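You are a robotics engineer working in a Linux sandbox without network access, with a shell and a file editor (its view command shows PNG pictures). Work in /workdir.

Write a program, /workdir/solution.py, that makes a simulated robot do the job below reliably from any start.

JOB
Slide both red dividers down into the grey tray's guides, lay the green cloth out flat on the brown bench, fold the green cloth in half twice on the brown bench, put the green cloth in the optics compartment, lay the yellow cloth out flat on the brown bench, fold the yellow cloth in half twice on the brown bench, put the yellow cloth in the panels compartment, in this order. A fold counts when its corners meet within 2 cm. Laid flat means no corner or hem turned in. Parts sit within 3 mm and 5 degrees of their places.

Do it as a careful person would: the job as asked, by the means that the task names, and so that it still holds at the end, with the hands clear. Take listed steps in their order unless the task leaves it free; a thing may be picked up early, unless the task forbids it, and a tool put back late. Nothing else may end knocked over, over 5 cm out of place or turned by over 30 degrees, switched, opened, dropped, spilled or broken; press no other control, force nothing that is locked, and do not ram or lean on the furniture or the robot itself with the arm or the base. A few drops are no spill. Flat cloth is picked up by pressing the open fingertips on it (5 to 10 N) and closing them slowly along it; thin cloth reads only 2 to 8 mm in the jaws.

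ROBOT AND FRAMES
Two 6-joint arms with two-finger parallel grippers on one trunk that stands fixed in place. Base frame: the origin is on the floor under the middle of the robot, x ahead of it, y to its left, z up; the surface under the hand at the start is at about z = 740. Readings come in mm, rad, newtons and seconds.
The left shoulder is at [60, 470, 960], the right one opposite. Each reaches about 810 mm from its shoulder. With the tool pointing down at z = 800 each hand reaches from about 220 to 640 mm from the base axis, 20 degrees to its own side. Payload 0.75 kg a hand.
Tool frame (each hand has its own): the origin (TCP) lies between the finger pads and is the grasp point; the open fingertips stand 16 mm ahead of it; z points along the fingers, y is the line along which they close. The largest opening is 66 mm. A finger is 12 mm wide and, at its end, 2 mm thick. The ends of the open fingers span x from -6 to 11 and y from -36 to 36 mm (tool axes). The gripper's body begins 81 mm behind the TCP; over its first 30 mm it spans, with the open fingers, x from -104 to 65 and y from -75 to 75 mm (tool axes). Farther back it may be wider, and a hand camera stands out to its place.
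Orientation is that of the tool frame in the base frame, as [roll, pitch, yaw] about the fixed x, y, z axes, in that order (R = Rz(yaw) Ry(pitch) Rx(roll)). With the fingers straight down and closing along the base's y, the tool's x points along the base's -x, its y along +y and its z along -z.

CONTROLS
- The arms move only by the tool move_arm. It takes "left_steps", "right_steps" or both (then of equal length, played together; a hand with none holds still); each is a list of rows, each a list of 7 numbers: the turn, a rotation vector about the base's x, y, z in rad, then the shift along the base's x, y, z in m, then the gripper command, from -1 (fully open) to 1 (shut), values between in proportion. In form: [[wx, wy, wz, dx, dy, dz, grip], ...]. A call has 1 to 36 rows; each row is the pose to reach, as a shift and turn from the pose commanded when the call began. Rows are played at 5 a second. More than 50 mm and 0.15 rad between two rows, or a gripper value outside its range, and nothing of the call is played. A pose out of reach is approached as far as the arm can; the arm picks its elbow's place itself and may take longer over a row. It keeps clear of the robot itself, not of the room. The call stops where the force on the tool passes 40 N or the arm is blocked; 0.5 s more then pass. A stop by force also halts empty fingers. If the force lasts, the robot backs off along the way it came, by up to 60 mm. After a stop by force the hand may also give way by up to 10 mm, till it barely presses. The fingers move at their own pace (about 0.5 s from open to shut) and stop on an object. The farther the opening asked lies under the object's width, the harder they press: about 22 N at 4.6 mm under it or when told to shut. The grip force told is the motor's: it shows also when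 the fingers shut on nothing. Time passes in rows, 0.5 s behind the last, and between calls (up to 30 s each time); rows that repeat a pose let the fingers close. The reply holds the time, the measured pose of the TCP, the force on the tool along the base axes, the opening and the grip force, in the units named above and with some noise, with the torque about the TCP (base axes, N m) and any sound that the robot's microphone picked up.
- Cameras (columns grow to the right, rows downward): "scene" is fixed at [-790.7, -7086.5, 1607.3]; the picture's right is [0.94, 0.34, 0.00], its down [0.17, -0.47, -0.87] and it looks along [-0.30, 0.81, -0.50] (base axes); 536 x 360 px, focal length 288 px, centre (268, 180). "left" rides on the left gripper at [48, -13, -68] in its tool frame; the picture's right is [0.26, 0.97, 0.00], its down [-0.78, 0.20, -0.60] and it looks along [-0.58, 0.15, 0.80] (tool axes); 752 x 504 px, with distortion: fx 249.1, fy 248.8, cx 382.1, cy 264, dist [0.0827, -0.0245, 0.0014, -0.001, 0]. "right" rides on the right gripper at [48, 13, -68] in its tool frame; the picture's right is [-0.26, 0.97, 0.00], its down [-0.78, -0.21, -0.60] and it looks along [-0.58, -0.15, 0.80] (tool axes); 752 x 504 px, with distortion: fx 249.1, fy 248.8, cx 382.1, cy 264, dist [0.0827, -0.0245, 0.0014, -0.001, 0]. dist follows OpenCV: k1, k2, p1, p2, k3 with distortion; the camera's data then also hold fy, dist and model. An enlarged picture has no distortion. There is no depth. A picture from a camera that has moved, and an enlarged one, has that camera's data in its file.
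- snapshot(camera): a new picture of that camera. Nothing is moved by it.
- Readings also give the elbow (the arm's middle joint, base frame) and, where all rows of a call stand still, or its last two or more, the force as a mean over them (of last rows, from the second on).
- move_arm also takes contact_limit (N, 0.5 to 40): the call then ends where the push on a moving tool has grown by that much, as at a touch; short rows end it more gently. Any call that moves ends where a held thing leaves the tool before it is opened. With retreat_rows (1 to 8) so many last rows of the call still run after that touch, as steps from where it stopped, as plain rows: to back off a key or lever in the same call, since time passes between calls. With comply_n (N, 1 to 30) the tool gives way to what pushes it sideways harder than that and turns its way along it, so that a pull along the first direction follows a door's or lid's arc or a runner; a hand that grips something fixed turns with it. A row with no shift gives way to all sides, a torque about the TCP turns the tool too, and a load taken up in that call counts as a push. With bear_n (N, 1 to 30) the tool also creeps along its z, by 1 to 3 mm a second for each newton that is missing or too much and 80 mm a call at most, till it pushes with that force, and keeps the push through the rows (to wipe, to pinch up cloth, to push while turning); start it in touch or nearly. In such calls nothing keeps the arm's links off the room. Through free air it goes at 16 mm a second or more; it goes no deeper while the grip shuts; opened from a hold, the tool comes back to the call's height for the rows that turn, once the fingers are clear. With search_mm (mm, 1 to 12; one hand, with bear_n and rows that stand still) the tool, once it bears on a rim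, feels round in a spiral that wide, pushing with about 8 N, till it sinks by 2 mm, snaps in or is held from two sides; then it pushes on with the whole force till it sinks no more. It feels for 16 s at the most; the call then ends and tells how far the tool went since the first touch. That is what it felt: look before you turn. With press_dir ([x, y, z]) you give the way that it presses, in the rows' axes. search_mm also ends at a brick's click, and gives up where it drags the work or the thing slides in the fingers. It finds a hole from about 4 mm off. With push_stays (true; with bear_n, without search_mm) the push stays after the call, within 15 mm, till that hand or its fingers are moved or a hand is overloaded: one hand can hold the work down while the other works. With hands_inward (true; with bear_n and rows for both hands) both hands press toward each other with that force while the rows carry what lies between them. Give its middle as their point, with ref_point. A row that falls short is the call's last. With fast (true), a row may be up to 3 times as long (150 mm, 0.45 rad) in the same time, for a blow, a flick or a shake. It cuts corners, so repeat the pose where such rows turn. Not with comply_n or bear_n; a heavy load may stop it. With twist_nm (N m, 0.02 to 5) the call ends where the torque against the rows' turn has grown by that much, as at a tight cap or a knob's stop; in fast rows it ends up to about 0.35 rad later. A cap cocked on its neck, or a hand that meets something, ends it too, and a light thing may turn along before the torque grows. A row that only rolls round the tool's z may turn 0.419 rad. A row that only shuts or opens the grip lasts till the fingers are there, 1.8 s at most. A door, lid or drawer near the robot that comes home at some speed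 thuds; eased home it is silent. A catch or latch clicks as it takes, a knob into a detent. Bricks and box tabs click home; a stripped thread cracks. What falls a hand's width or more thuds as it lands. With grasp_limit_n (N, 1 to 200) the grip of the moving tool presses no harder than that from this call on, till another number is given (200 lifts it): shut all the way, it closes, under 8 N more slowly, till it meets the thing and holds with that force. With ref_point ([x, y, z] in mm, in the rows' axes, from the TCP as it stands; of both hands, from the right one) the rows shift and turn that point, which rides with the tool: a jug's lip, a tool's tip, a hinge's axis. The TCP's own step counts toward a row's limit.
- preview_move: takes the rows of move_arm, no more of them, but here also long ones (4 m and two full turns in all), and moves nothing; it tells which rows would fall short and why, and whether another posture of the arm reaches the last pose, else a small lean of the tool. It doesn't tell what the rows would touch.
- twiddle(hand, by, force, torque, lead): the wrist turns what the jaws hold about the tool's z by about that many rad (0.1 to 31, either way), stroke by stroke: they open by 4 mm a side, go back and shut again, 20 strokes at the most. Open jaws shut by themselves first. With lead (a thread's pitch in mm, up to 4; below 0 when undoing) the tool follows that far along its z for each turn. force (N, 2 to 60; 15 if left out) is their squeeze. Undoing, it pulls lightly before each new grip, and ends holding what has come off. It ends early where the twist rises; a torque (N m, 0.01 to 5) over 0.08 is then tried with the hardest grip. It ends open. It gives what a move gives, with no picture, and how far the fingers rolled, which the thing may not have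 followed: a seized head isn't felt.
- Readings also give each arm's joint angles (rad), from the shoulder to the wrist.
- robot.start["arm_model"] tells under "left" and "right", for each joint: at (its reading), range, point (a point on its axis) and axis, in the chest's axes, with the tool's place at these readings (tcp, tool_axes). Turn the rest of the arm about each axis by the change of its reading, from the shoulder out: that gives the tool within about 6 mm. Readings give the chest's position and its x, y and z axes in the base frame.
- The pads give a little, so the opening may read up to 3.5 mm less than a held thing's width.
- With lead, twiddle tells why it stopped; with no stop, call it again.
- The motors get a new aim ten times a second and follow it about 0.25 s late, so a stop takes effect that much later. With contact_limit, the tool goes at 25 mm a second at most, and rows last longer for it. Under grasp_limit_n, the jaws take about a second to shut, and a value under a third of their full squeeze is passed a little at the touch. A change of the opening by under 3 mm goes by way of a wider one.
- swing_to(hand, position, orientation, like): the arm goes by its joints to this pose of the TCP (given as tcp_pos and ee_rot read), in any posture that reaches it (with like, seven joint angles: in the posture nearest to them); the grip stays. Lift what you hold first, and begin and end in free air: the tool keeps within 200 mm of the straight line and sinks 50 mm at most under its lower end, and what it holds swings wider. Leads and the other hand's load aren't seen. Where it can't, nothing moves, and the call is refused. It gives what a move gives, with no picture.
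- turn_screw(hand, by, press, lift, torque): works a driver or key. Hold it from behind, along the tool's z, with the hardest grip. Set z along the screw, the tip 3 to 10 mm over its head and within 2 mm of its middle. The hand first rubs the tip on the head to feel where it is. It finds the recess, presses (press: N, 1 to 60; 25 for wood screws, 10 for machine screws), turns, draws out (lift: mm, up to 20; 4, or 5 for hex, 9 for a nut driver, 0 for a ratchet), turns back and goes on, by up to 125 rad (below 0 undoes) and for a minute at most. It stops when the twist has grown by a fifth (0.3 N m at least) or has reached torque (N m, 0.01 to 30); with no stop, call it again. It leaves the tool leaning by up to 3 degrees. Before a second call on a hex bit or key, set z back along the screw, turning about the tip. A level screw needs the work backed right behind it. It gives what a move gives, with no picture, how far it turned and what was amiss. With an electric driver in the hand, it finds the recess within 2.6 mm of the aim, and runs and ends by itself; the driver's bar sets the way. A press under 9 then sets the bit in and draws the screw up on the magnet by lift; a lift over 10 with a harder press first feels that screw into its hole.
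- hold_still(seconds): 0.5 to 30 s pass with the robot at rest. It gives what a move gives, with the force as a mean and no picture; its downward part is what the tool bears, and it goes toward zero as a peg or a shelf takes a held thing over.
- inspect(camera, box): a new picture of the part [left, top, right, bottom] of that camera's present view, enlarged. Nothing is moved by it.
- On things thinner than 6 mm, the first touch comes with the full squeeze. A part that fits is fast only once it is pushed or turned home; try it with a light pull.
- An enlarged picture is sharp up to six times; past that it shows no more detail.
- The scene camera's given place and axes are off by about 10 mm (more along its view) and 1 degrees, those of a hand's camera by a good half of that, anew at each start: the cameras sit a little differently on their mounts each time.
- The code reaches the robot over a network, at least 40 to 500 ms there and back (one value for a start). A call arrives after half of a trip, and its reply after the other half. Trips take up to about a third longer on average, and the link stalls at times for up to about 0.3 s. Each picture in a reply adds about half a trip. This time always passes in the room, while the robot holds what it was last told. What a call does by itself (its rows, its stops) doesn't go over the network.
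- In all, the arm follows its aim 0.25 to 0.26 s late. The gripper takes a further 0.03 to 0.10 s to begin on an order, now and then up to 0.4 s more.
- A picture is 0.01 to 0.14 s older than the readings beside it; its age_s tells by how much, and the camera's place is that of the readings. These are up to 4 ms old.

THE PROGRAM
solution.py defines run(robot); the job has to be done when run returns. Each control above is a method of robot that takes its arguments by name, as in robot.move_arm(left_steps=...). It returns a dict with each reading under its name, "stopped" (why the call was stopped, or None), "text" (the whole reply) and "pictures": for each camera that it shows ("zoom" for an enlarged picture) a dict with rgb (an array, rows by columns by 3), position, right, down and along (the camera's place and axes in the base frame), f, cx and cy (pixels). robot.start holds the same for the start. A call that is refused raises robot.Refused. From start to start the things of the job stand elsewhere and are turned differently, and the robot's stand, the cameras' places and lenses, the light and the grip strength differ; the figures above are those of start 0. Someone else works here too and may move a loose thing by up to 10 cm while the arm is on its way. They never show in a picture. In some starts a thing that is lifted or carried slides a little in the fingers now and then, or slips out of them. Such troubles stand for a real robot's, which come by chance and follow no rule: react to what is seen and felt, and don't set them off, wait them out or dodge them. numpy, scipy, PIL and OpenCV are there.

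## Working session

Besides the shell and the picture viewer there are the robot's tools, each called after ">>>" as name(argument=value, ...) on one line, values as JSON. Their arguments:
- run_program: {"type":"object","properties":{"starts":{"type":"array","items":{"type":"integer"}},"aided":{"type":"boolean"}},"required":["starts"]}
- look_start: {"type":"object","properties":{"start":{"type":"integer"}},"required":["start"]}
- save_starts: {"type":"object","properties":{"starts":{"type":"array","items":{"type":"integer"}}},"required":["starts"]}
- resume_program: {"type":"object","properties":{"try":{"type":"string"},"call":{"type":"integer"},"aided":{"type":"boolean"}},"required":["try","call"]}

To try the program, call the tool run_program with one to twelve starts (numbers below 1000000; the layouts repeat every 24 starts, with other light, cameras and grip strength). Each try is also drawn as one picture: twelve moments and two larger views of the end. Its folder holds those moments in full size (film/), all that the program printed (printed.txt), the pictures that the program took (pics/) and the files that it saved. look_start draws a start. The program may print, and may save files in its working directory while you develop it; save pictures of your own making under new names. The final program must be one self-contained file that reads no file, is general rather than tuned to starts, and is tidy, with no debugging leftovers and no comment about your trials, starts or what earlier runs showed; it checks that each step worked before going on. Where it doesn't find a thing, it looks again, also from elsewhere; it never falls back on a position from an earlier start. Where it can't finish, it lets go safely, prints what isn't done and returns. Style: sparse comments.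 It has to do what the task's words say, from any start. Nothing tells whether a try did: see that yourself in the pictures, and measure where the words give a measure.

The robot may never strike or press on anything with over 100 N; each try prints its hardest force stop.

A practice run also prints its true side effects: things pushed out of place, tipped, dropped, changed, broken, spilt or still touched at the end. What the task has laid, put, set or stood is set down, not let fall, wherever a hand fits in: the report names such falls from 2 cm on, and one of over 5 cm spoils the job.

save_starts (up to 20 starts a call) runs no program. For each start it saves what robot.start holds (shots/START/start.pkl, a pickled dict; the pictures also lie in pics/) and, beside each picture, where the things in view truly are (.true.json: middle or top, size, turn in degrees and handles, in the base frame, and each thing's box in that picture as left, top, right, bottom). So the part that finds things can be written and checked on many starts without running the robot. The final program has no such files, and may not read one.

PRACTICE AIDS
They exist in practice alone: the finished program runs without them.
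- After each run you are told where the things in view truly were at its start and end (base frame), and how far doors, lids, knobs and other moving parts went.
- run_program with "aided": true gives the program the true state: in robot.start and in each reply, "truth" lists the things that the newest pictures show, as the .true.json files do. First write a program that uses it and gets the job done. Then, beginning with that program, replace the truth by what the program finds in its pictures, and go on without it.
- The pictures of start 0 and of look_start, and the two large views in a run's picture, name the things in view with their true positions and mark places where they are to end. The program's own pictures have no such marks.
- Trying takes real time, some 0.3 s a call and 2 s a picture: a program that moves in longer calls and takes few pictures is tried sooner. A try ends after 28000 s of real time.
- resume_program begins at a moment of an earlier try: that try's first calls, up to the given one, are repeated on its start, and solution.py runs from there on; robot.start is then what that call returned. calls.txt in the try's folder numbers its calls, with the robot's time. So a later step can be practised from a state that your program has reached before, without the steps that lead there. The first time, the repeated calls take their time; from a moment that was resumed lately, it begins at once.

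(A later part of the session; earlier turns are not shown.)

```bash
cd /workdir; cat src/p8*; cat dev/dbg.py; cat dev/x12.py dev/x16.py
```

```text
PINCH_PUSH = 7.0
SCOOP_GAP = 8.0
MOST_TILT = 0.3
FLING_START = 385.0
CORNER_INSET = 13
# How deep a hem, the doubled cloth's end and the folded cloth are scooped, and how far they then stand out of the hand.
HEM_DEPTH, HEM_OVERHANG = 24.0, 24.0
END_DEPTH, END_OVERHANG = 26.0, 22.0
PACK_DEPTH, PACK_OVERHANG = 30.0, 22.0


class Grip:
    """A way to take cloth: the open fingers stand either side of xy, along the line jaw.

    In a scoop the finger that jaw points to stands a step lower, on the bare bench, and pushes the
    edge, with all its layers, against the other one. Fingers that both stand on cloth take its top layer.
    """

    def __init__(self, xy, jaw, opening, strictness=1.0, step=0.0, facing=(0.0, 0.0), trust=0.0):
        self.xy, self.jaw, self.opening, self.strictness, self.step = xy, jaw, opening, strictness, step
        self.facing, self.trust, self.scoops = facing, trust, step > 0


def scoop(edge, outward, depth, facing=(0.0, 0.0), step=1.9):
    return Grip(edge - outward * (depth - SCOOP_GAP) / 2, outward, depth + SCOOP_GAP, 3.5, step, facing, 1.0)


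def tilt_turn(outward, step, opening):
    """The turn that sets the outer finger this step lower."""
    return rot(min(step / max(opening, 1), MOST_TILT) * np.cross(UP, outward))


def hem_grips(sheet, first, last):
    """Scoops at both ends of the hem between these indices of the outline, the hands facing each other."""
    along, grips = unit(sheet.outline[last] - sheet.outline[first]), []
    for index, way in ((first, 1), (last, -1)):
        edge, outward = sheet.edge(index + way * CORNER_INSET)[0], sheet.edge(index + way * 24)[1]
        grips.append(scoop(edge, unit(outward - across(along)), HEM_DEPTH, way * along))
    return grips


def tip_grip(tip):
    return Grip(tip.xy - 15 * tip.outward, across(tip.outward), 38, trust=tip.trust)


def top_grip(tip):
    return Grip(tip.xy - 38 * tip.outward, across(tip.outward), 44, 0.5, trust=tip.trust)


class Hands:
    """The ways of taking, carrying and laying down cloth."""

    def __init__(self, cell):
        self.cell = cell

    def grip_poses(self, arm, grip):
        """Costs and poses with the jaws level, as near to the grip's line as the reach allows."""
        tip, facing, options = raised(grip.xy), heading(across(grip.jaw)), []
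        for yaw in facing + np.arange(24) * np.pi / 12:
            for lean in (0, 0.15, -0.15, 0.3, -0.3, 0.45, -0.45, 0.6, -0.6):
                cost = grip.strictness * abs(wrap(yaw - facing, np.pi)) + 1.5 * abs(abs(lean) - 0.3 * (not grip.scoops)) \
                    + 0.15 * abs(wrap(yaw - arm.bearing(tip)))
                R = tool_rotation(yaw, lean * direction(yaw))
                if cost < 3.6 and direction(yaw) @ grip.facing >= 0 and min(arm.ease(tip, R), arm.ease(tip + 30 * UP, R)) > 0.25 \
                        and self.clear_of_tray(tip, R, grip.opening):
                    options.append((cost, tip, R))
        return sorted(options, key=lambda option: option[0])

    def clear_of_tray(self, tip, R, opening):
        fingers = tip + np.array([[x, side * (opening / 2 + y), z] for side in (1, -1)
                                  for x, y, z in ((5, 2, 0), (-5, 2, 0), (-20, 17, -38), (13, 17, -38))]) @ R.T
        gaps = self.cell.scene.tray.clearance(fingers)
        return gaps.min() > 4 or gaps.max() < -8

    def plan(self, grips):
        """The cost of the best poses for these grips that keep the hands apart, and the poses; or None."""
        left, right = (self.grip_poses(arm, grips[arm])[:40] if arm in grips
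                       else [(0, *self.cell.rest_pose(arm))] for arm in self.cell.arms)
        for a, b in sorted(((a, b) for a in left for b in right), key=lambda pair: pair[0][0] + pair[1][0]):
            if hands_gap(a[1:], b[1:]) > 25:
                poses = {self.cell.left: a[1:], self.cell.right: b[1:]}
                return a[0] + b[0], {arm: poses[arm] for arm in grips}
        return None

    def take(self, grips, sheet=None, floor=0.0):
        """Takes the cloth with these grips; a hand that misses tries again, wider.

        Given the sheet, a close look first makes sure that it still lies as it did.
        """
        cell, plan = self.cell, self.plan(grips)
        if not plan:
            raise Failure("the cloth is out of reach")
        idle = {arm: cell.rest_pose(arm) for arm in cell.arms}
        for wider in (0, 5, 12):
            poses, openings, outwards = {}, {}, {}
            for arm, (tip, R) in plan[1].items():
                if not wider or not self.holds(arm):
                    outward = outwards[arm] = grips[arm].scoops * np.sign(R[:2, 1] @ grips[arm].jaw) * R[:, 1]
                    openings[arm] = min(grips[arm].opening + wider, MAX_OPENING)
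                    poses[arm] = tip + floor * UP - outward * wider / 2, tilt_turn(outward, grips[arm].step, openings[arm]) @ R
            if poses:
                cell.go(idle | {arm: (tip + 30 * UP, R, openings[arm]) for arm, (tip, R) in poses.items()}, height=90, rest=1)
                if sheet:
                    poses = {arm: (tip + self.shift(sheet, arm, tip), R) for arm, (tip, R) in poses.items()}
                self.pinch(poses, outwards, {arm: grips[arm].step for arm in poses})
            idle = {}
        trace_miss(self, grips)  #dbg
        self.check_hold(grips)

    def shift(self, sheet, arm, tip):
        shift, misfit = sheet.shift_seen(self.cell.snap(arm), tip[:2])
        trace("shift", shift, misfit)  #dbg
        if misfit > 4 or norm(shift) > 16:
            raise Failure("the cloth has moved")
        return np.r_[shift, 0]

    def pinch(self, poses, outwards, steps):
        """Presses the open fingertips down, closes them, in a scoop toward the inner one, and lifts a little."""
        cell, above = self.cell, {arm: (tip + 12 * UP, R) for arm, (tip, R) in poses.items()}
        cell.move({arm: [pose] for arm, pose in above.items()}, step=14, rest=1)
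        cell.settle(above, within=1.3, tries=2)
        cell.move({arm: [(tip + (2 + 5 * norm(R[:2, 2])) * UP, R)] for arm, (tip, R) in poses.items()},
                  step=5, rest=2, push=PINCH_PUSH)
        slides, tracks = {arm: -outwards[arm] * arm.opening / 2 for arm in poses}, {arm: [] for arm in poses}
        rows = max(int(arm.opening / (2.7 if steps[arm] else 5)) for arm in poses)
        for arm in poses:
            level = tilt_turn(outwards[arm], steps[arm], arm.opening).T @ arm.read_R
            for share in np.minimum(np.arange(1, rows + 3) / rows, 1):
                R = tilt_turn(outwards[arm], steps[arm], max((1 - share) * arm.opening, 12)) @ level
                tracks[arm].append((arm.read_p + share * slides[arm] + (arm.read_R - R) @ TIP, R, (1 - share) * arm.opening, PINCH_PUSH))
        cell.play(tracks)
        trace("closed", [((arm.tip - poses[arm][0] - slides[arm]).round(1).tolist(), arm.width) for arm in poses])  #dbg
        cell.move({arm: [(tip + 1.2 * slides[arm] + 20 * UP, R)] for arm, (tip, R) in poses.items()}, step=7, rest=1)
        trace("took", [(arm.name[0], arm.width, int(np.degrees(yaw_and_lean(R)[0])), round(float(norm(yaw_and_lean(R)[1])), 2)) for arm, (tip, R) in poses.items()])  #dbg

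    @staticmethod
    def holds(arm):
        return arm.opening == 0 and arm.width > 0.5

    def check_hold(self, arms):
        for arm in arms:
            if not self.holds(arm):
                raise Failure(f"the {arm.name} hand doesn't hold the cloth")

    @staticmethod
    def held_pose(arm, tip, yaw, lean=(0.0, 0.0), wanted=0.6):
        lean = min(lean[0], (tip[0] - STAND_FRONT - 94) / 100), lean[1]
        R = arm.reaching(tip, yaw, max_lean=0.95, lean=lean, wanted=wanted)
        if R is None:
            raise Failure(f"the cloth is out of the {arm.name} hand's reach")
        return tip, R

    def release(self, arms, outward, sweep=20.0):
        """Opens toward the held edge, then wipes it over while rising."""
        paths, outward = {}, np.r_[outward, 0]
        for arm in arms:
            tip, R = arm.pose
            opened_at = tip + 9 * outward + 2 * UP
            paths[arm] = [(*self.held_pose(arm, opened_at + shift, *yaw_and_lean(R), wanted=0.3), 20)
                          for shift in (0, sweep * outward + 12 * UP, sweep * outward + 60 * UP)]
        self.cell.move({arm: path[:1] for arm, path in paths.items()}, step=3.5, rest=1)
        self.cell.move({arm: path[1:] for arm, path in paths.items()}, step=11)

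    def pair_poses(self, middle, span, yaws, turn=0.0, lean=(0.0, 0.0)):
        """Both hands this far apart, the left one at left when turn is 0, their fingers leaning inward."""
        way = across(direction(turn))
        for inward in np.interp(span, [140, 230], [0.5, 0.2]) + np.arange(5) * 0.1:
            poses = {arm: self.held_pose(arm, middle + np.r_[way, 0] * arm.side * span / 2, yaws[arm],
                                         np.array(lean) - way * arm.side * inward) for arm in self.cell.arms}
            if hands_gap(*poses.values()) > 22:
                break
        return poses

    def move_pair(self, steps, **options):
        self.cell.move({arm: [poses[arm] for poses in steps] for arm in self.cell.arms}, **options)

    def lift_pair(self, middle):
        """Carries what both hands hold to hang across the robot's front; gives the hands' yaws there."""
        left, right = arms = self.cell.arms
        start, span = (left.tip + right.tip) / 2, norm(left.tip - right.tip)
        turn = wrap(heading(left.tip - right.tip) - np.pi / 2)
        now = {arm: arm.bearing(arm.tip) + wrap(yaw_and_lean(arm.pose[1])[0] - arm.bearing(arm.tip)) for arm in arms}
        rise = {arm: self.held_pose(arm, raised(arm.tip, 70), *yaw_and_lean(arm.pose[1])) for arm in arms}
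        for kept in (1, 0.6, 0.3, 0):
            yaws = {arm: arm.side * np.clip(arm.side * kept * (now[arm] - turn), -2.4, 0.9) for arm in arms}
            with suppress(Failure):
                steps = [self.pair_poses(start + (middle - start) * vec(share, share, high), span,
                                         {arm: now[arm] + share * (yaws[arm] - now[arm]) for arm in arms}, turn * (1 - share))
                         for share, high in ((0.15, 0.6), (0.45, 0.9), (0.75, 1), (1, 1))]
                self.move_pair([rise] + steps, step=26)
                trace("lifted", kept, np.degrees([turn, *yaws.values()]).round(), span, left.width, right.width)  #dbg
                return yaws
        raise Failure("the hands can't lift the cloth together")

    def fling(self, y, near, yaws):
        """Swings the hanging cloth forward and brings it down, trailing, so that no hem is tucked under."""
        span = norm(self.cell.left.tip - self.cell.right.tip)
        way = [(FLING_START, 300, 0.4), (505, 300, 0.45), (628, 300, 0.5), (628, 300, 0.5), (540, 217, 0.5), (451, 133, 0.5),
               (near + 70, 50, 0.5), (near + 22, 16, 0.6), (near, 10, 0.6)]
        for share in (1, 0.6, 0.3, 0):
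            with suppress(Failure):
                steps = [self.pair_poses(raised((x, y), height), span, {arm: share * yaws[arm] for arm in yaws}, lean=(lean, 0))
                         for x, height, lean in way]
                if min(hands_gap(*poses.values()) for poses in steps) > 15:
                    break
        else:
            raise Failure("the hands can't swing the cloth")
        self.move_pair(steps[:1], rest=2)
        self.move_pair(steps[1:-2], step=140, turn=0.4, fast=True)
        self.move_pair(steps[-2:], step=18, rest=1)

    def stretch(self, most):
        """Draws the hands apart step by step till the cloth holds them back."""
        left, right = arms = self.cell.arms
        way, span = unit(left.tip - right.tip), norm(left.tip - right.tip)
        if span > most - 12:
            return
        for _ in range(14):
            self.cell.move({arm: [(arm.tip + arm.side * 9 * way, arm.pose[1])] for arm in arms}, step=5)
            before, span = span, norm(left.tip - right.tip)
            if span - before < 9 or span > most - 9 or not all(map(self.holds, arms)):
                break
        self.cell.move({arm: [(arm.tip - arm.side * (18 - span + before) / 2 * way, arm.pose[1])] for arm in arms})
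        trace("stretch", span, norm(left.tip - right.tip), left.width, right.width)  #dbg
import pickle as _pk, time as _tm, os as _os
np.set_printoptions(precision=2, suppress=True, linewidth=200)
_LOG = {"t": 0.0, "n": 0, "t0": _tm.time(), "pics": 0, "out": None, "truth": None}
def trace(*a):
    if _LOG["out"] is None: _LOG["out"] = open(_os.environ.get("TRACE", "out.txt"), "a")
    print(f"[{_LOG['t']:.0f}s c{_LOG['n']} r{_tm.time()-_LOG['t0']:.0f}]", *[round(float(x), 2) if isinstance(x, (float, np.floating)) else x for x in a], file=_LOG["out"], flush=True)
def _rec(*a):
    with open("rec.pkl", "ab") as f: _pk.dump(a, f)
def trace_call(steps, options):
    _rec("call", steps, options)
def trace_reply(m, reply):
    _LOG["t"] = reply["time_s"]; _LOG["n"] += 1
    _rec("reply", {k: v for k, v in reply.items() if k != "pictures"})
    if reply["stopped"]: trace("STOP", reply["stopped"][:110])
    for line in reply["text"].splitlines():
        if "sound" in line or "heard" in line or "short" in line or "reach" in line: trace("TEXT", line[:200])
def trace_view(view, reply, tag):
    _LOG["n"] += 1; _LOG["pics"] += 1; _LOG["truth"] = reply.get("truth")
    view.id = _LOG["n"]
    _rec("view", _LOG["n"], tag, view.arm.name, dict(K=view.K, dist=view.dist, told=view.told, p=view.p, R=view.R, q=view.arm.q, width=view.width, mount=view.arm.mount), reply.get("truth"))
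def truth(name):
    return [t for t in _LOG["truth"] or [] if t["name"] == name]
def trace_image(name, im):
    cv2.imwrite(f"d_{_LOG['n']:04d}_{name}.png", im)
def trace_box(view, *boxes):
    im = view.rgb[..., ::-1].copy()
    for box, col in zip(boxes[::-1], [(0, 255, 0), (255, 200, 0)]):
        c = box.corners()
        for i, j in box.outline(view.p):
            px = view.project(np.linspace(c[i], c[j], 20)); cv2.polylines(im, [np.rint(px * 16).astype(np.int32)], False, col, 1, cv2.LINE_AA, 4)
    cv2.imwrite(f"d_{_LOG['n']:04d}_box.jpg", im)
def true_cloth(colour):
    t = truth(colour + ' cloth')
    return (np.array(t[0]['own_corners']) + _LOG.get('off', 0), t[0]['lies_open'], t[0]['top_z']) if t else None
def trace_truth(tag, colour):
    t = true_cloth(colour)
    trace(tag, *([(t[0] - [0, 0, 740]).round().astype(int).tolist(), t[1], t[2] - 740] if t else ['no truth']))
def trace_cloth(work, tag):
    if not _LOG.get('aided'): return
    c = work.cell
    arms = [a for a in c.arms if a.opening == 0] or c.arms
    c.snap(arms[0])
    trace_truth(tag + ' ' + ' '.join(f"{a.name[0]}{(a.tip - [0, 0, 740]).round().astype(int).tolist()}w{a.width}" for a in arms), work.colour)
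def trace_sheet(work, sh):
    ims = []
    for v in sh.views:
        px = v.project(raised(sh.plan.xy, 2)).astype(np.float32)
        ims.append(cv2.remap(v.rgb[..., ::-1], px[..., 0], px[..., 1], cv2.INTER_LINEAR))
    im = np.max(ims, 0).copy()
    cv2.polylines(im, [np.rint(sh.plan.cells(sh.outline)).astype(np.int32)], True, (255, 255, 255), 1)
    for t in sh.tips()[:7]: cv2.circle(im, tuple(int(x) for x in sh.plan.cells(t.xy)), int(2 + 8 * t.trust), (0, 0, 255), 1)
    t = true_cloth(work.colour)
    if t:
        for p in t[0]: cv2.drawMarker(im, tuple(int(x) for x in sh.plan.cells(p)), (255, 0, 0), cv2.MARKER_CROSS, 7, 1)
    cx, cy = np.clip(sh.plan.cells(sh.centre).astype(int), 150, im.shape[0] - 150)
    cv2.imwrite(f"d_{_LOG['n']:04d}_sheet.jpg", np.rot90(im[cy - 150:cy + 150, cx - 150:cx + 150][::-1], 1))
    try:
        q = quadrangle(sh.outline)
        trace(f"look {work.colour} area {sh.cover:.3f} sure {sh.sure.mean():.2f} sides", side_lengths(q).round(), 'gaps', norm(sh.outline[:, None] - q).min(0).round(1), q.round().astype(int).tolist())
    except Exception as e: trace('look', sh.cover, repr(e))
    trace_truth('   truth', work.colour)
def trace_start(robot, c):
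    b = [t for t in robot.start.get('truth', []) if t['name'] == 'brown bench']
    _LOG['aided'] = 'truth' in robot.start
    if b: _LOG['off'] = np.r_[c.scene.bench.centre[:2] - b[0]['top'][:2], 0]
    _pk.dump(({a.name: (a.errors, a.mount, a.told_mount) for a in c.arms}, [(b.centre, b.R, b.half) for b in (c.scene.bench, c.scene.tray)], _LOG.get('off')), open('state.pkl', 'wb'))
class _Proxy:
    def __init__(s, robot, start): s.r, s.start = robot, start
    def __getattr__(s, k): return getattr(s.r, k)
def resumed(robot, base):
    st = int(base.split('start')[-1])
    c = Cell(_Proxy(robot, _pk.load(open(f'/workdir/shots/{st}/start.pkl', 'rb'))))
    arms, boxes, _LOG['off'] = _pk.load(open(f'/workdir/runs/{base}/state.pkl', 'rb'))
    _LOG['aided'] = True
    for a in c.arms:
        a.errors, a.mount, a.told_mount = arms[a.name]; a.read(robot.start); a.aimed = a.fine_q
        a.opening = 0 if a.width < 14 else a.width
    c.scene = Scene.__new__(Scene); c.scene.bench, c.scene.tray = [Box(*b) for b in boxes]
    _pk.dump((arms, boxes, _LOG['off']), open('state.pkl', 'wb'))
    return c
def next_job():
    L = open('/workdir/dev/queue.txt').read().splitlines()
    open('/workdir/dev/queue.txt', 'w').write('\n'.join(L[1:]))
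    return L[0]
def result(*a):
    print(_os.path.basename(_os.getcwd()), *a, file=open('/workdir/dev/results.txt', 'a'), flush=True)

def I(a): return np.rint(a).astype(int).tolist()
def spread_of(colour):
    t = true_cloth(colour)
    if t is None: return 'no truth'
    p = t[0]; d = norm(p[:, None] - p)
    return f"max {d.max():.0f} pairs {np.sort(d[np.triu_indices(4, 1)])[:2].round()} open {t[1]} top {t[2] - 740}"

def trace_failure(f):
    import traceback
    trace("FAIL", f, '<', ' '.join(f"{x.name}" for x in traceback.extract_tb(f.__traceback__)[1:]))
def lay_variant(work, way, far, near): return way

def trace_miss(h, grips):
    for a in grips:
        if not h.holds(a): trace_image('miss', h.cell.snap(a).rgb[..., ::-1])
def work_on(c, colour, where):
    w = ClothWork.__new__(ClothWork)
    w.cell, w.colour, w.hands, w.edge, w.where, w.marks = c, colour, Hands(c), c.scene.bench.corners()[:, 0].min(), vec(*where), []
    w.random = np.random.default_rng(0)
    return w
def watch(c, arm, target, height=260, back=330):
    pose=c.viewpoint(arm, raised(target, 20), height=height, back=back); old=c.rest_pose
    c.rest_pose=lambda a: pose if a is arm else old(a)
    def shot(tag, where=target, r=110):
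        pts=np.vstack([raised(np.array(where)[:2]+r*direction(np.arange(8)*np.pi/4),z) for z in (0,50)])
        trace_image('w'+tag, c.snap(arm, pts).rgb[..., ::-1])
    return shot
MOST_LAYS=12
def run(robot):
    c=Cell(robot); views=c.survey(); trace_start(robot,c)
    views=[views[i] for i in (0,1,8,9,14,15,16,17)]
    DividerWork(c,views).run()
    c.let_go()
    g,y=ClothWork(c,'green',views),ClothWork(c,'yellow',views)
    y.make_room(g.where)
    for k,w in enumerate((g,y)):
        sheet=w.spread(); trace('RES flat',spread_of(w.colour))
        try:
            w.first_fold(sheet); sheet=w.look(190); trace('RES F1',spread_of(w.colour))
            w.second_fold(sheet); sheet=w.look(150); trace('RES F2',spread_of(w.colour))
            t=c.scene.tray; goal=sorted([t.centre[:2]+s*112*t.R[:2,0] for s in (1,-1)],key=lambda p:p[0])[k]
            w.stow(sheet,goal); c.look_into_tray(); trace('RES stow',spread_of(w.colour)); trace_truth('END '+str(I(goal)),w.colour)
        except Failure as f: trace('RES FAIL',f); trace_failure(f); w.put_down(); return
    c.let_go()
def run(robot):
    c=resumed(robot,'040_start4'); w=work_on(c,'green',(400,0))
    sheet=w.look(); trace('RES flat',spread_of(w.colour))
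    w.first_fold(sheet); sheet=w.look(190); trace('RES F1',spread_of(w.colour))
    w.second_fold(sheet); sheet=w.look(150); trace('RES F2',spread_of(w.colour))
    t=c.scene.tray; goal=sorted([t.centre[:2]+s*112*t.R[:2,0] for s in (1,-1)],key=lambda p:p[0])[0]
    w.stow(sheet,goal); c.go({c.right:(*c.viewpoint(c.right,raised(goal),height=280,back=60),66)},rest=1)
    trace_image('tray',c.snap(c.right,raised(goal+120*direction(np.arange(8)*np.pi/4))).rgb[...,::-1]); trace('RES stow',spread_of(w.colour)); trace_truth('END '+str(I(goal)),w.colour)
```

```bash
cd /workdir; cat src/p9*
```

```text
MOST_LAYS = 24
END_SHARE = 0.5


class ClothWork:
    """Spreads, folds and stows one cloth."""

    def __init__(self, cell, colour, views):
        self.cell, self.colour, self.hands = cell, colour, Hands(cell)
        self.edge = cell.scene.bench.corners()[:, 0].min()
        self.where = Sheet(views, colour, cell.scene.tray, cell.scene.bench.centre, reach=(400, 650), cell=4, height=10).centre
        self.random = np.random.default_rng(0)
        # Where the hands last let go, and how likely it was a corner that they held.
        self.marks = []

    def beside_tray(self, width):
        """The y nearest to the robot's middle at which something this wide lies clear of the tray."""
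        return max(self.cell.scene.tray.corners()[:, 1].max() + 25 + width / 2, 0)

    @property
    def place(self):
        """The middle of the flat cloth."""
        return vec(max(self.edge + 13, 280) + CLOTH_SIDE / 2, self.beside_tray(CLOTH_SIDE))

    def look(self, reach=230):
        """The cloth as both cameras see it from above."""
        cell = self.cell
        for _ in range(3):
            target = raised(self.where)
            cell.go({arm: (*cell.viewpoint(arm, target), MAX_OPENING) for arm in cell.arms}, rest=1)
            around = raised(self.where + reach * direction(np.arange(8) * np.pi / 4))
            views = [cell.snap(arm, around if reach < 400 else None) for arm in cell.arms]
            sheet = Sheet(views, self.colour, cell.scene.tray, self.where)
            inside = norm(sheet.outline - self.where).max() < reach + 10
            self.where = sheet.centre
            if inside or sheet.sure.mean() > 0.97:
                break
            reach = 400
        trace_sheet(self, sheet)  #dbg
        return sheet

    def on_bench(self, xy):
        return self.cell.scene.bench.clearance(xy) < -20 and xy[0] > 262

    def rated_tips(self, sheet):
        """The tips. What hung lowest is a corner, and now lies farthest from where the hands let go."""
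        first = []
        if self.marks:
            offsets = sheet.outline - self.marks[0][0]
            first = [np.argmax(offsets[:, 0] if len(self.marks) > 1 else norm(offsets))]
        tips = sheet.tips(*first)
        for tip in tips:
            tip.held = False
        for xy, trust in self.marks:
            tip = min(tips, key=lambda tip: norm(tip.xy - xy))
            if norm(tip.xy - xy) < 60:
                tip.trust, tip.held = max(0.8 * trust, 0.25) * np.interp(tip.angle, [1.8, 2.4], [1, 0.4]), True
        if first:
            tips[0].trust = np.interp(tips[0].angle, [1.9, 2.5], [1, 0.5])
        return [tip for tip in tips if sheet.sure[tip.index]][:7]

    def choose_pair(self, sheet, doubt):
        """Grips at the two tips that are most likely the ends of one hem."""
        options, doubled = [], sheet.cover < 0.56
        for a, b in permutations(self.rated_tips(sheet), 2):
            length, stray = norm(b.xy - a.xy), sheet.waviness(a, b)
            # A square corner of a doubled cloth may be two corners.
            grips = [(top_grip if doubled and tip.angle > 1.25 and not tip.held else tip_grip)(tip) for tip in (a, b)]
            worth = a.trust * b.trust * np.interp(length, [120, 200, 245, 280, 310], [0, 0.7, 1, 1, 0.6])
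            if a.held and b.held:
                worth *= 0.3 if doubled else 0.8
            flaws = stray / 30 + abs(length - CLOTH_SIDE) / 40 + np.maximum(vec(a.angle, b.angle) - 1.75, 0).sum()
            if flaws < 2:
                worth = max(worth, (2 - flaws) * (1 if doubled else 0.5))
                if min(a.angle, b.angle) > 1.0 and not doubled:
                    options.append((worth + 2 - flaws - 0.3 * (a.held + b.held), hem_grips(sheet, a.index, b.index)))
            options.append((worth, grips))
        options = [(worth * np.exp(doubt * self.random.normal()), grips) for worth, grips in options
                   if worth > 0 and all(self.on_bench(grip.xy) for grip in grips)]
        for worth, grips in sorted(options, key=lambda option: -option[0])[:10]:
            choices = [dict(zip(self.cell.arms, order)) for order in (grips, grips[::-1])
                       if unit(order[0].xy - order[1].xy)[1] > -0.35]
            plans = [(plan[0], choice) for choice in choices for plan in [self.hands.plan(choice)] if plan]
            if plans:
                trace("pair", worth, [(g.xy.round().tolist(), g.opening, round(float(g.trust), 2)) for g in grips])  #dbg
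                return min(plans, key=lambda plan: plan[0])[1]
        return None

    def lay(self, grips, sheet):
        """Lifts the cloth with both hands and lays it down toward the robot."""
        cell, hands = self.cell, self.hands
        by_hem = grips[cell.left].scoops
        hands.take(grips, sheet if by_hem else None)
        trace_cloth(self, "took")  #dbg
        self.marks = []
        yaws = hands.lift_pair(raised((FLING_START, self.place[1]), 300))
        hands.check_hold(grips)
        if by_hem:
            yaws = {arm: -arm.side * np.pi / 2 for arm in yaws}
        hands.stretch(CLOTH_SIDE - 2 * CORNER_INSET if by_hem else 1.4 * CLOTH_SIDE)
        hands.check_hold(grips)
        y = self.beside_tray(norm(cell.left.tip - cell.right.tip) + 2 * CORNER_INSET)
        hands.fling(y, self.place[0] - CLOTH_SIDE / 2 + (15 if by_hem else 25), yaws)
        trace_cloth(self, "laid")  #dbg
        self.marks = [(arm.tip[:2], grips[arm].trust) for arm in cell.arms]
        self.where = vec(self.place[0], y)
        hands.release(cell.arms, vec(-1, 0), 12)

    def lift_by_tip(self, sheet, arm, missed=0):
        """Takes a tip with one hand, or a heap by its middle, and lifts the cloth clear of the bench."""
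        tips = sorted(self.rated_tips(sheet), key=lambda tip: -tip.trust * norm(tip.xy - sheet.centre) * self.random.uniform(1, 1.3))
        grips = [(top_grip if missed % 2 or tip.angle > 1.3 else tip_grip)(tip) for tip in tips]
        heap = [Grip(xy, across(direction(arm.bearing(xy))), 60, 0.3)
                for xy in [sheet.centre] + [(sheet.centre + tip.xy) / 2 for tip in tips]]
        for grip in heap + grips if missed > 1 else grips + heap:
            if self.on_bench(grip.xy) and self.hands.plan({arm: grip}):
                break
        else:
            raise Failure(f"the {self.colour} cloth is out of reach")
        self.hands.take({arm: grip})
        self.marks = []
        inward = arm.shoulder[:2] + direction(arm.bearing(arm.tip)) * np.clip(norm((arm.tip - arm.shoulder)[:2]), 330, 560)
        inward[0] = max(inward[0], self.edge + 60)
        self.cell.move({arm: [self.hands.held_pose(arm, raised(arm.tip, 170), *yaw_and_lean(arm.pose[1])),
                              self.hands.held_pose(arm, raised(inward, 365), arm.bearing(arm.tip))]}, step=30)
        self.hands.check_hold([arm])

    def draw_out(self, arm):
        """Lays the cloth that hangs from this hand out in a line that both hands reach."""
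        cell, hands, way = self.cell, self.hands, vec(0, arm.side)
        start = vec(self.place[0] - 5, self.beside_tray(200) - 85 if arm is cell.left else self.beside_tray(400) + 130)
        top = raised(start, 365)
        cell.move({arm: [hands.held_pose(arm, raised(arm.tip, 365), arm.bearing(arm.tip)), hands.held_pose(arm, top, arm.bearing(top))],
                   cell.other(arm): [(*cell.viewpoint(cell.other(arm), raised(start, 110), height=300, back=350), MAX_OPENING)]},
                  step=30, rest=3)
        hands.check_hold([arm])
        length = np.clip(hang_length(cell.snap(cell.other(arm)), self.colour, arm.tip), 170, 360)
        trace("hang", length)  #dbg
        path = [(0, min(length + 15, 365)), (25, length - 20), (0.6 * length, 0.42 * length), (length, 30), (length + 25, 8)]
        cell.move({arm: [hands.held_pose(arm, raised(start + way * far, height), arm.bearing(start), -0.4 * way * far / length)
                         for far, height in path]}, step=22, rest=1)
        self.marks = [(arm.tip[:2], 0.6)]
        self.where = start + way * (length / 2 + 25)
        hands.release([arm], way)

    def make_room(self, other_cloth):
        """Moves this cloth out of the way of the work on the other one."""
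        cell, arm = self.cell, self.cell.left
        zones = [Box(raised(self.place + [100, 0]), np.eye(3), [265, 170, 1]), Box(raised(self.place + [-20, 140]), np.eye(3), [90, 200, 1])]
        for attempt in range(5):
            sheet = self.look()
            if min(zone.clearance(sheet.outline).min() for zone in zones) > 15 - 10 * attempt:
                return
            grid = Plan(cell.scene.bench.centre, (350, 600), 15).xy.reshape(-1, 2)
            grid = grid[np.abs(norm(grid - arm.shoulder[:2]) - 490) < 130]
            room = np.min([zone.clearance(grid) for zone in zones]
                          + [norm(grid - other_cloth) - 90, -cell.scene.bench.clearance(grid)], 0)
            goal = grid[np.argmax(np.minimum(room, 150) - 0.05 * norm(grid - self.place))]
            trace("park", goal, room.max())  #dbg
            try:
                self.lift_by_tip(sheet, arm, attempt)
                cell.move({arm: [self.hands.held_pose(arm, raised(goal, height), arm.bearing(goal))
                                 for height in (365, 365, 365, 200, 20)]}, step=22, rest=1)
                self.where = goal
            except Failure as failure:
                trace_failure(failure)  #dbg
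            self.put_down()

    def lies_flat(self, sheet):
        corners = quadrangle(sheet.outline)
        gaps = norm(sheet.outline[:, None] - corners).min(0)
        return sheet.cover > 0.96 and np.abs(side_lengths(corners) - CLOTH_SIDE).max() < 10 and gaps.max() < 11 \
            and norm(sheet.centre - self.place) < 25

    def spread(self):
        """Lifts and lays the cloth till it lies flat."""
        cell, best, stale, missed = self.cell, 0.0, 0, 0
        for _ in range(MOST_LAYS):
            sheet = self.look()
            if sheet.cover > 0.9 and self.lies_flat(sheet):
                return sheet
            best, stale = (sheet.cover, 0) if sheet.cover > best + 0.03 else (best, stale + 1)
            overhangs = cell.scene.bench.clearance(sheet.outline).max() > -3 and sheet.cover < 0.8
            try:
                grips = None if overhangs or sheet.cover < 0.7 and stale > 4 or sheet.cover < 0.33 and not self.marks else self.choose_pair(sheet, 0.1 * stale + 0.3 * missed)
                if grips:
                    self.lay(grips, sheet)
                else:
                    arm = cell.left if sheet.centre[1] > -60 else cell.right
                    self.lift_by_tip(sheet, arm, missed + overhangs)
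                    self.draw_out(arm)
                    best = 0.0
                missed = 0
            except Failure as failure:
                trace_failure(failure)  #dbg
                missed += 1
                self.put_down()
        raise Failure(f"the {self.colour} cloth doesn't lie flat")

    def put_down(self):
        """Lowers whatever the hands hold to the bench, and lets go."""
        cell, hands = self.cell, self.hands
        holding = [arm for arm in cell.arms if hands.holds(arm)]
        with suppress(Failure):
            if len(holding) == 1 and holding[0].tip[2] > BENCH_Z + 150:
                return self.draw_out(holding[0])
        if holding:
            self.where = np.mean([arm.tip[:2] for arm in holding], 0)
            with suppress(Failure):
                cell.move({arm: [hands.held_pose(arm, raised(arm.tip, 14), *yaw_and_lean(arm.pose[1]))] for arm in holding}, step=22)
        cell.let_go()

    def turn_over(self, goals, lean, floor):
        """Carries the held edge in an arc, like a page, till the hands are at these points; lets go there."""
        cell, hands, paths = self.cell, self.hands, {}
        for arm, goal in goals.items():
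            start, (yaw, leaning) = arm.tip[:2], yaw_and_lean(arm.pose[1])
            way, half = unit(goal - start), norm(goal - start) / 2
            mirrored = yaw - 2 * wrap(yaw - heading(across(way)), np.pi)
            last = np.clip(leaning @ across(way), -0.3, 0.3) * across(way) - lean * way
            arc = [(0.125, 0.35 * half), (0.3, 0.58 * half), (0.5, 0.8 * half), (0.7, 0.58 * half), (0.875, 0.33 * half), (1, floor)]
            paths[arm] = [hands.held_pose(arm, raised(start + share * (goal - start), height), yaw + share * (mirrored - yaw),
                                          leaning + share * (last - leaning), wanted=0.3) for share, height in arc]
        cell.move(paths, step=14, rest=1)
        hands.check_hold(goals)
        cell.settle({arm: path[-1] for arm, path in paths.items()}, within=2, tries=1)
        trace_cloth(self, "turned")  #dbg
        hands.release(goals, way)

    def first_fold(self, sheet):
        """Lays the far hem on the near one."""
        far_left, near_left, near_right, far_right = quadrangle(sheet.outline)
        near = unit(near_left - near_right)
        left, right = self.cell.arms
        ends = (norm(sheet.outline - corner).argmin() for corner in (far_right, far_left))
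        self.hands.take(dict(zip((right, left), hem_grips(sheet, *ends))), sheet)
        trace_cloth(self, "took")  #dbg
        self.turn_over({left: near_left - CORNER_INSET * near - HEM_OVERHANG * across(near),
                        right: near_right + CORNER_INSET * near - HEM_OVERHANG * across(near)}, 0.6, 10)
        self.where = (near_left + near_right) / 2 - across(near) * CLOTH_SIDE / 4

    def second_fold(self, sheet):
        """Draws the doubled cloth within the left hand's reach and lays its left end on the right one."""
        cell, arm = self.cell, self.cell.left
        far_left, near_left, near_right, far_right = quadrangle(sheet.outline)
        outward = unit(near_left + far_left - near_right - far_right)
        self.hands.take({arm: scoop(near_left + END_SHARE * (far_left - near_left), outward, END_DEPTH, step=4)}, sheet)
        trace_cloth(self, "took")  #dbg
        goal = near_right + END_SHARE * (far_right - near_right) + END_OVERHANG * outward
        draw = next(d for d in range(0, 200, 10) if norm(goal + d * outward - arm.shoulder[:2]) < 590)
        if draw:
            cell.move({arm: [(raised(arm.tip[:2] + (draw + 10) * outward, 20), arm.pose[1])]}, step=10, rest=1)
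            trace_cloth(self, f"drawn {draw}")  #dbg
        self.turn_over({arm: goal + draw * outward}, 0.0, 13)
        self.where = goal + (draw + CLOTH_SIDE / 4 - END_OVERHANG) * outward

    def stow(self, sheet, goal):
        """Takes the folded cloth by its last crease and draws it over the tray's rim into the compartment."""
        cell, hands, arm = self.cell, self.hands, self.cell.right
        far_left, near_left, near_right, far_right = quadrangle(sheet.outline)
        outward, way = unit(near_left + far_left - near_right - far_right), cell.scene.tray.R[:2, 1] * np.sign(cell.scene.tray.R[1, 1])
        hands.take({arm: scoop((far_left + near_left) / 2, outward, PACK_DEPTH, step=6)}, sheet)
        trace_cloth(self, "took")  #dbg
        start, (yaw, lean) = arm.tip[:2], yaw_and_lean(arm.pose[1])
        length, turned = CLOTH_SIDE / 2 - PACK_OVERHANG, yaw - wrap(yaw - heading(across(way)), np.pi)
        rim, end = goal - way * TRAY_HALF[1], goal + way * (CLOTH_SIDE / 4 - PACK_OVERHANG)
        path = [(start, 0.6 * length, yaw, lean), (start - outward * 0.3 * length, length + 15, yaw, lean),
                (start - outward * 0.4 * length, length + 70, yaw, lean), (rim - way * 35, length + 70, turned, 0 * way)]
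        cell.move({arm: [hands.held_pose(arm, raised(xy, height), *turn) for xy, height, *turn in path]}, step=16, rest=2)
        trace_cloth(self, "hanging")  #dbg
        hands.check_hold([arm])
        path = [(rim - way * 35, length + 14), (rim, length + 8), (rim + way * 45, 85), (rim + way * 90, 48), (end - way * 8, 24), (end, 17)]
        cell.move({arm: [hands.held_pose(arm, raised(xy, height), turned) for xy, height in path]}, step=10, rest=1)
        trace_cloth(self, "laid")  #dbg
        hands.release([arm], way, 0)
```

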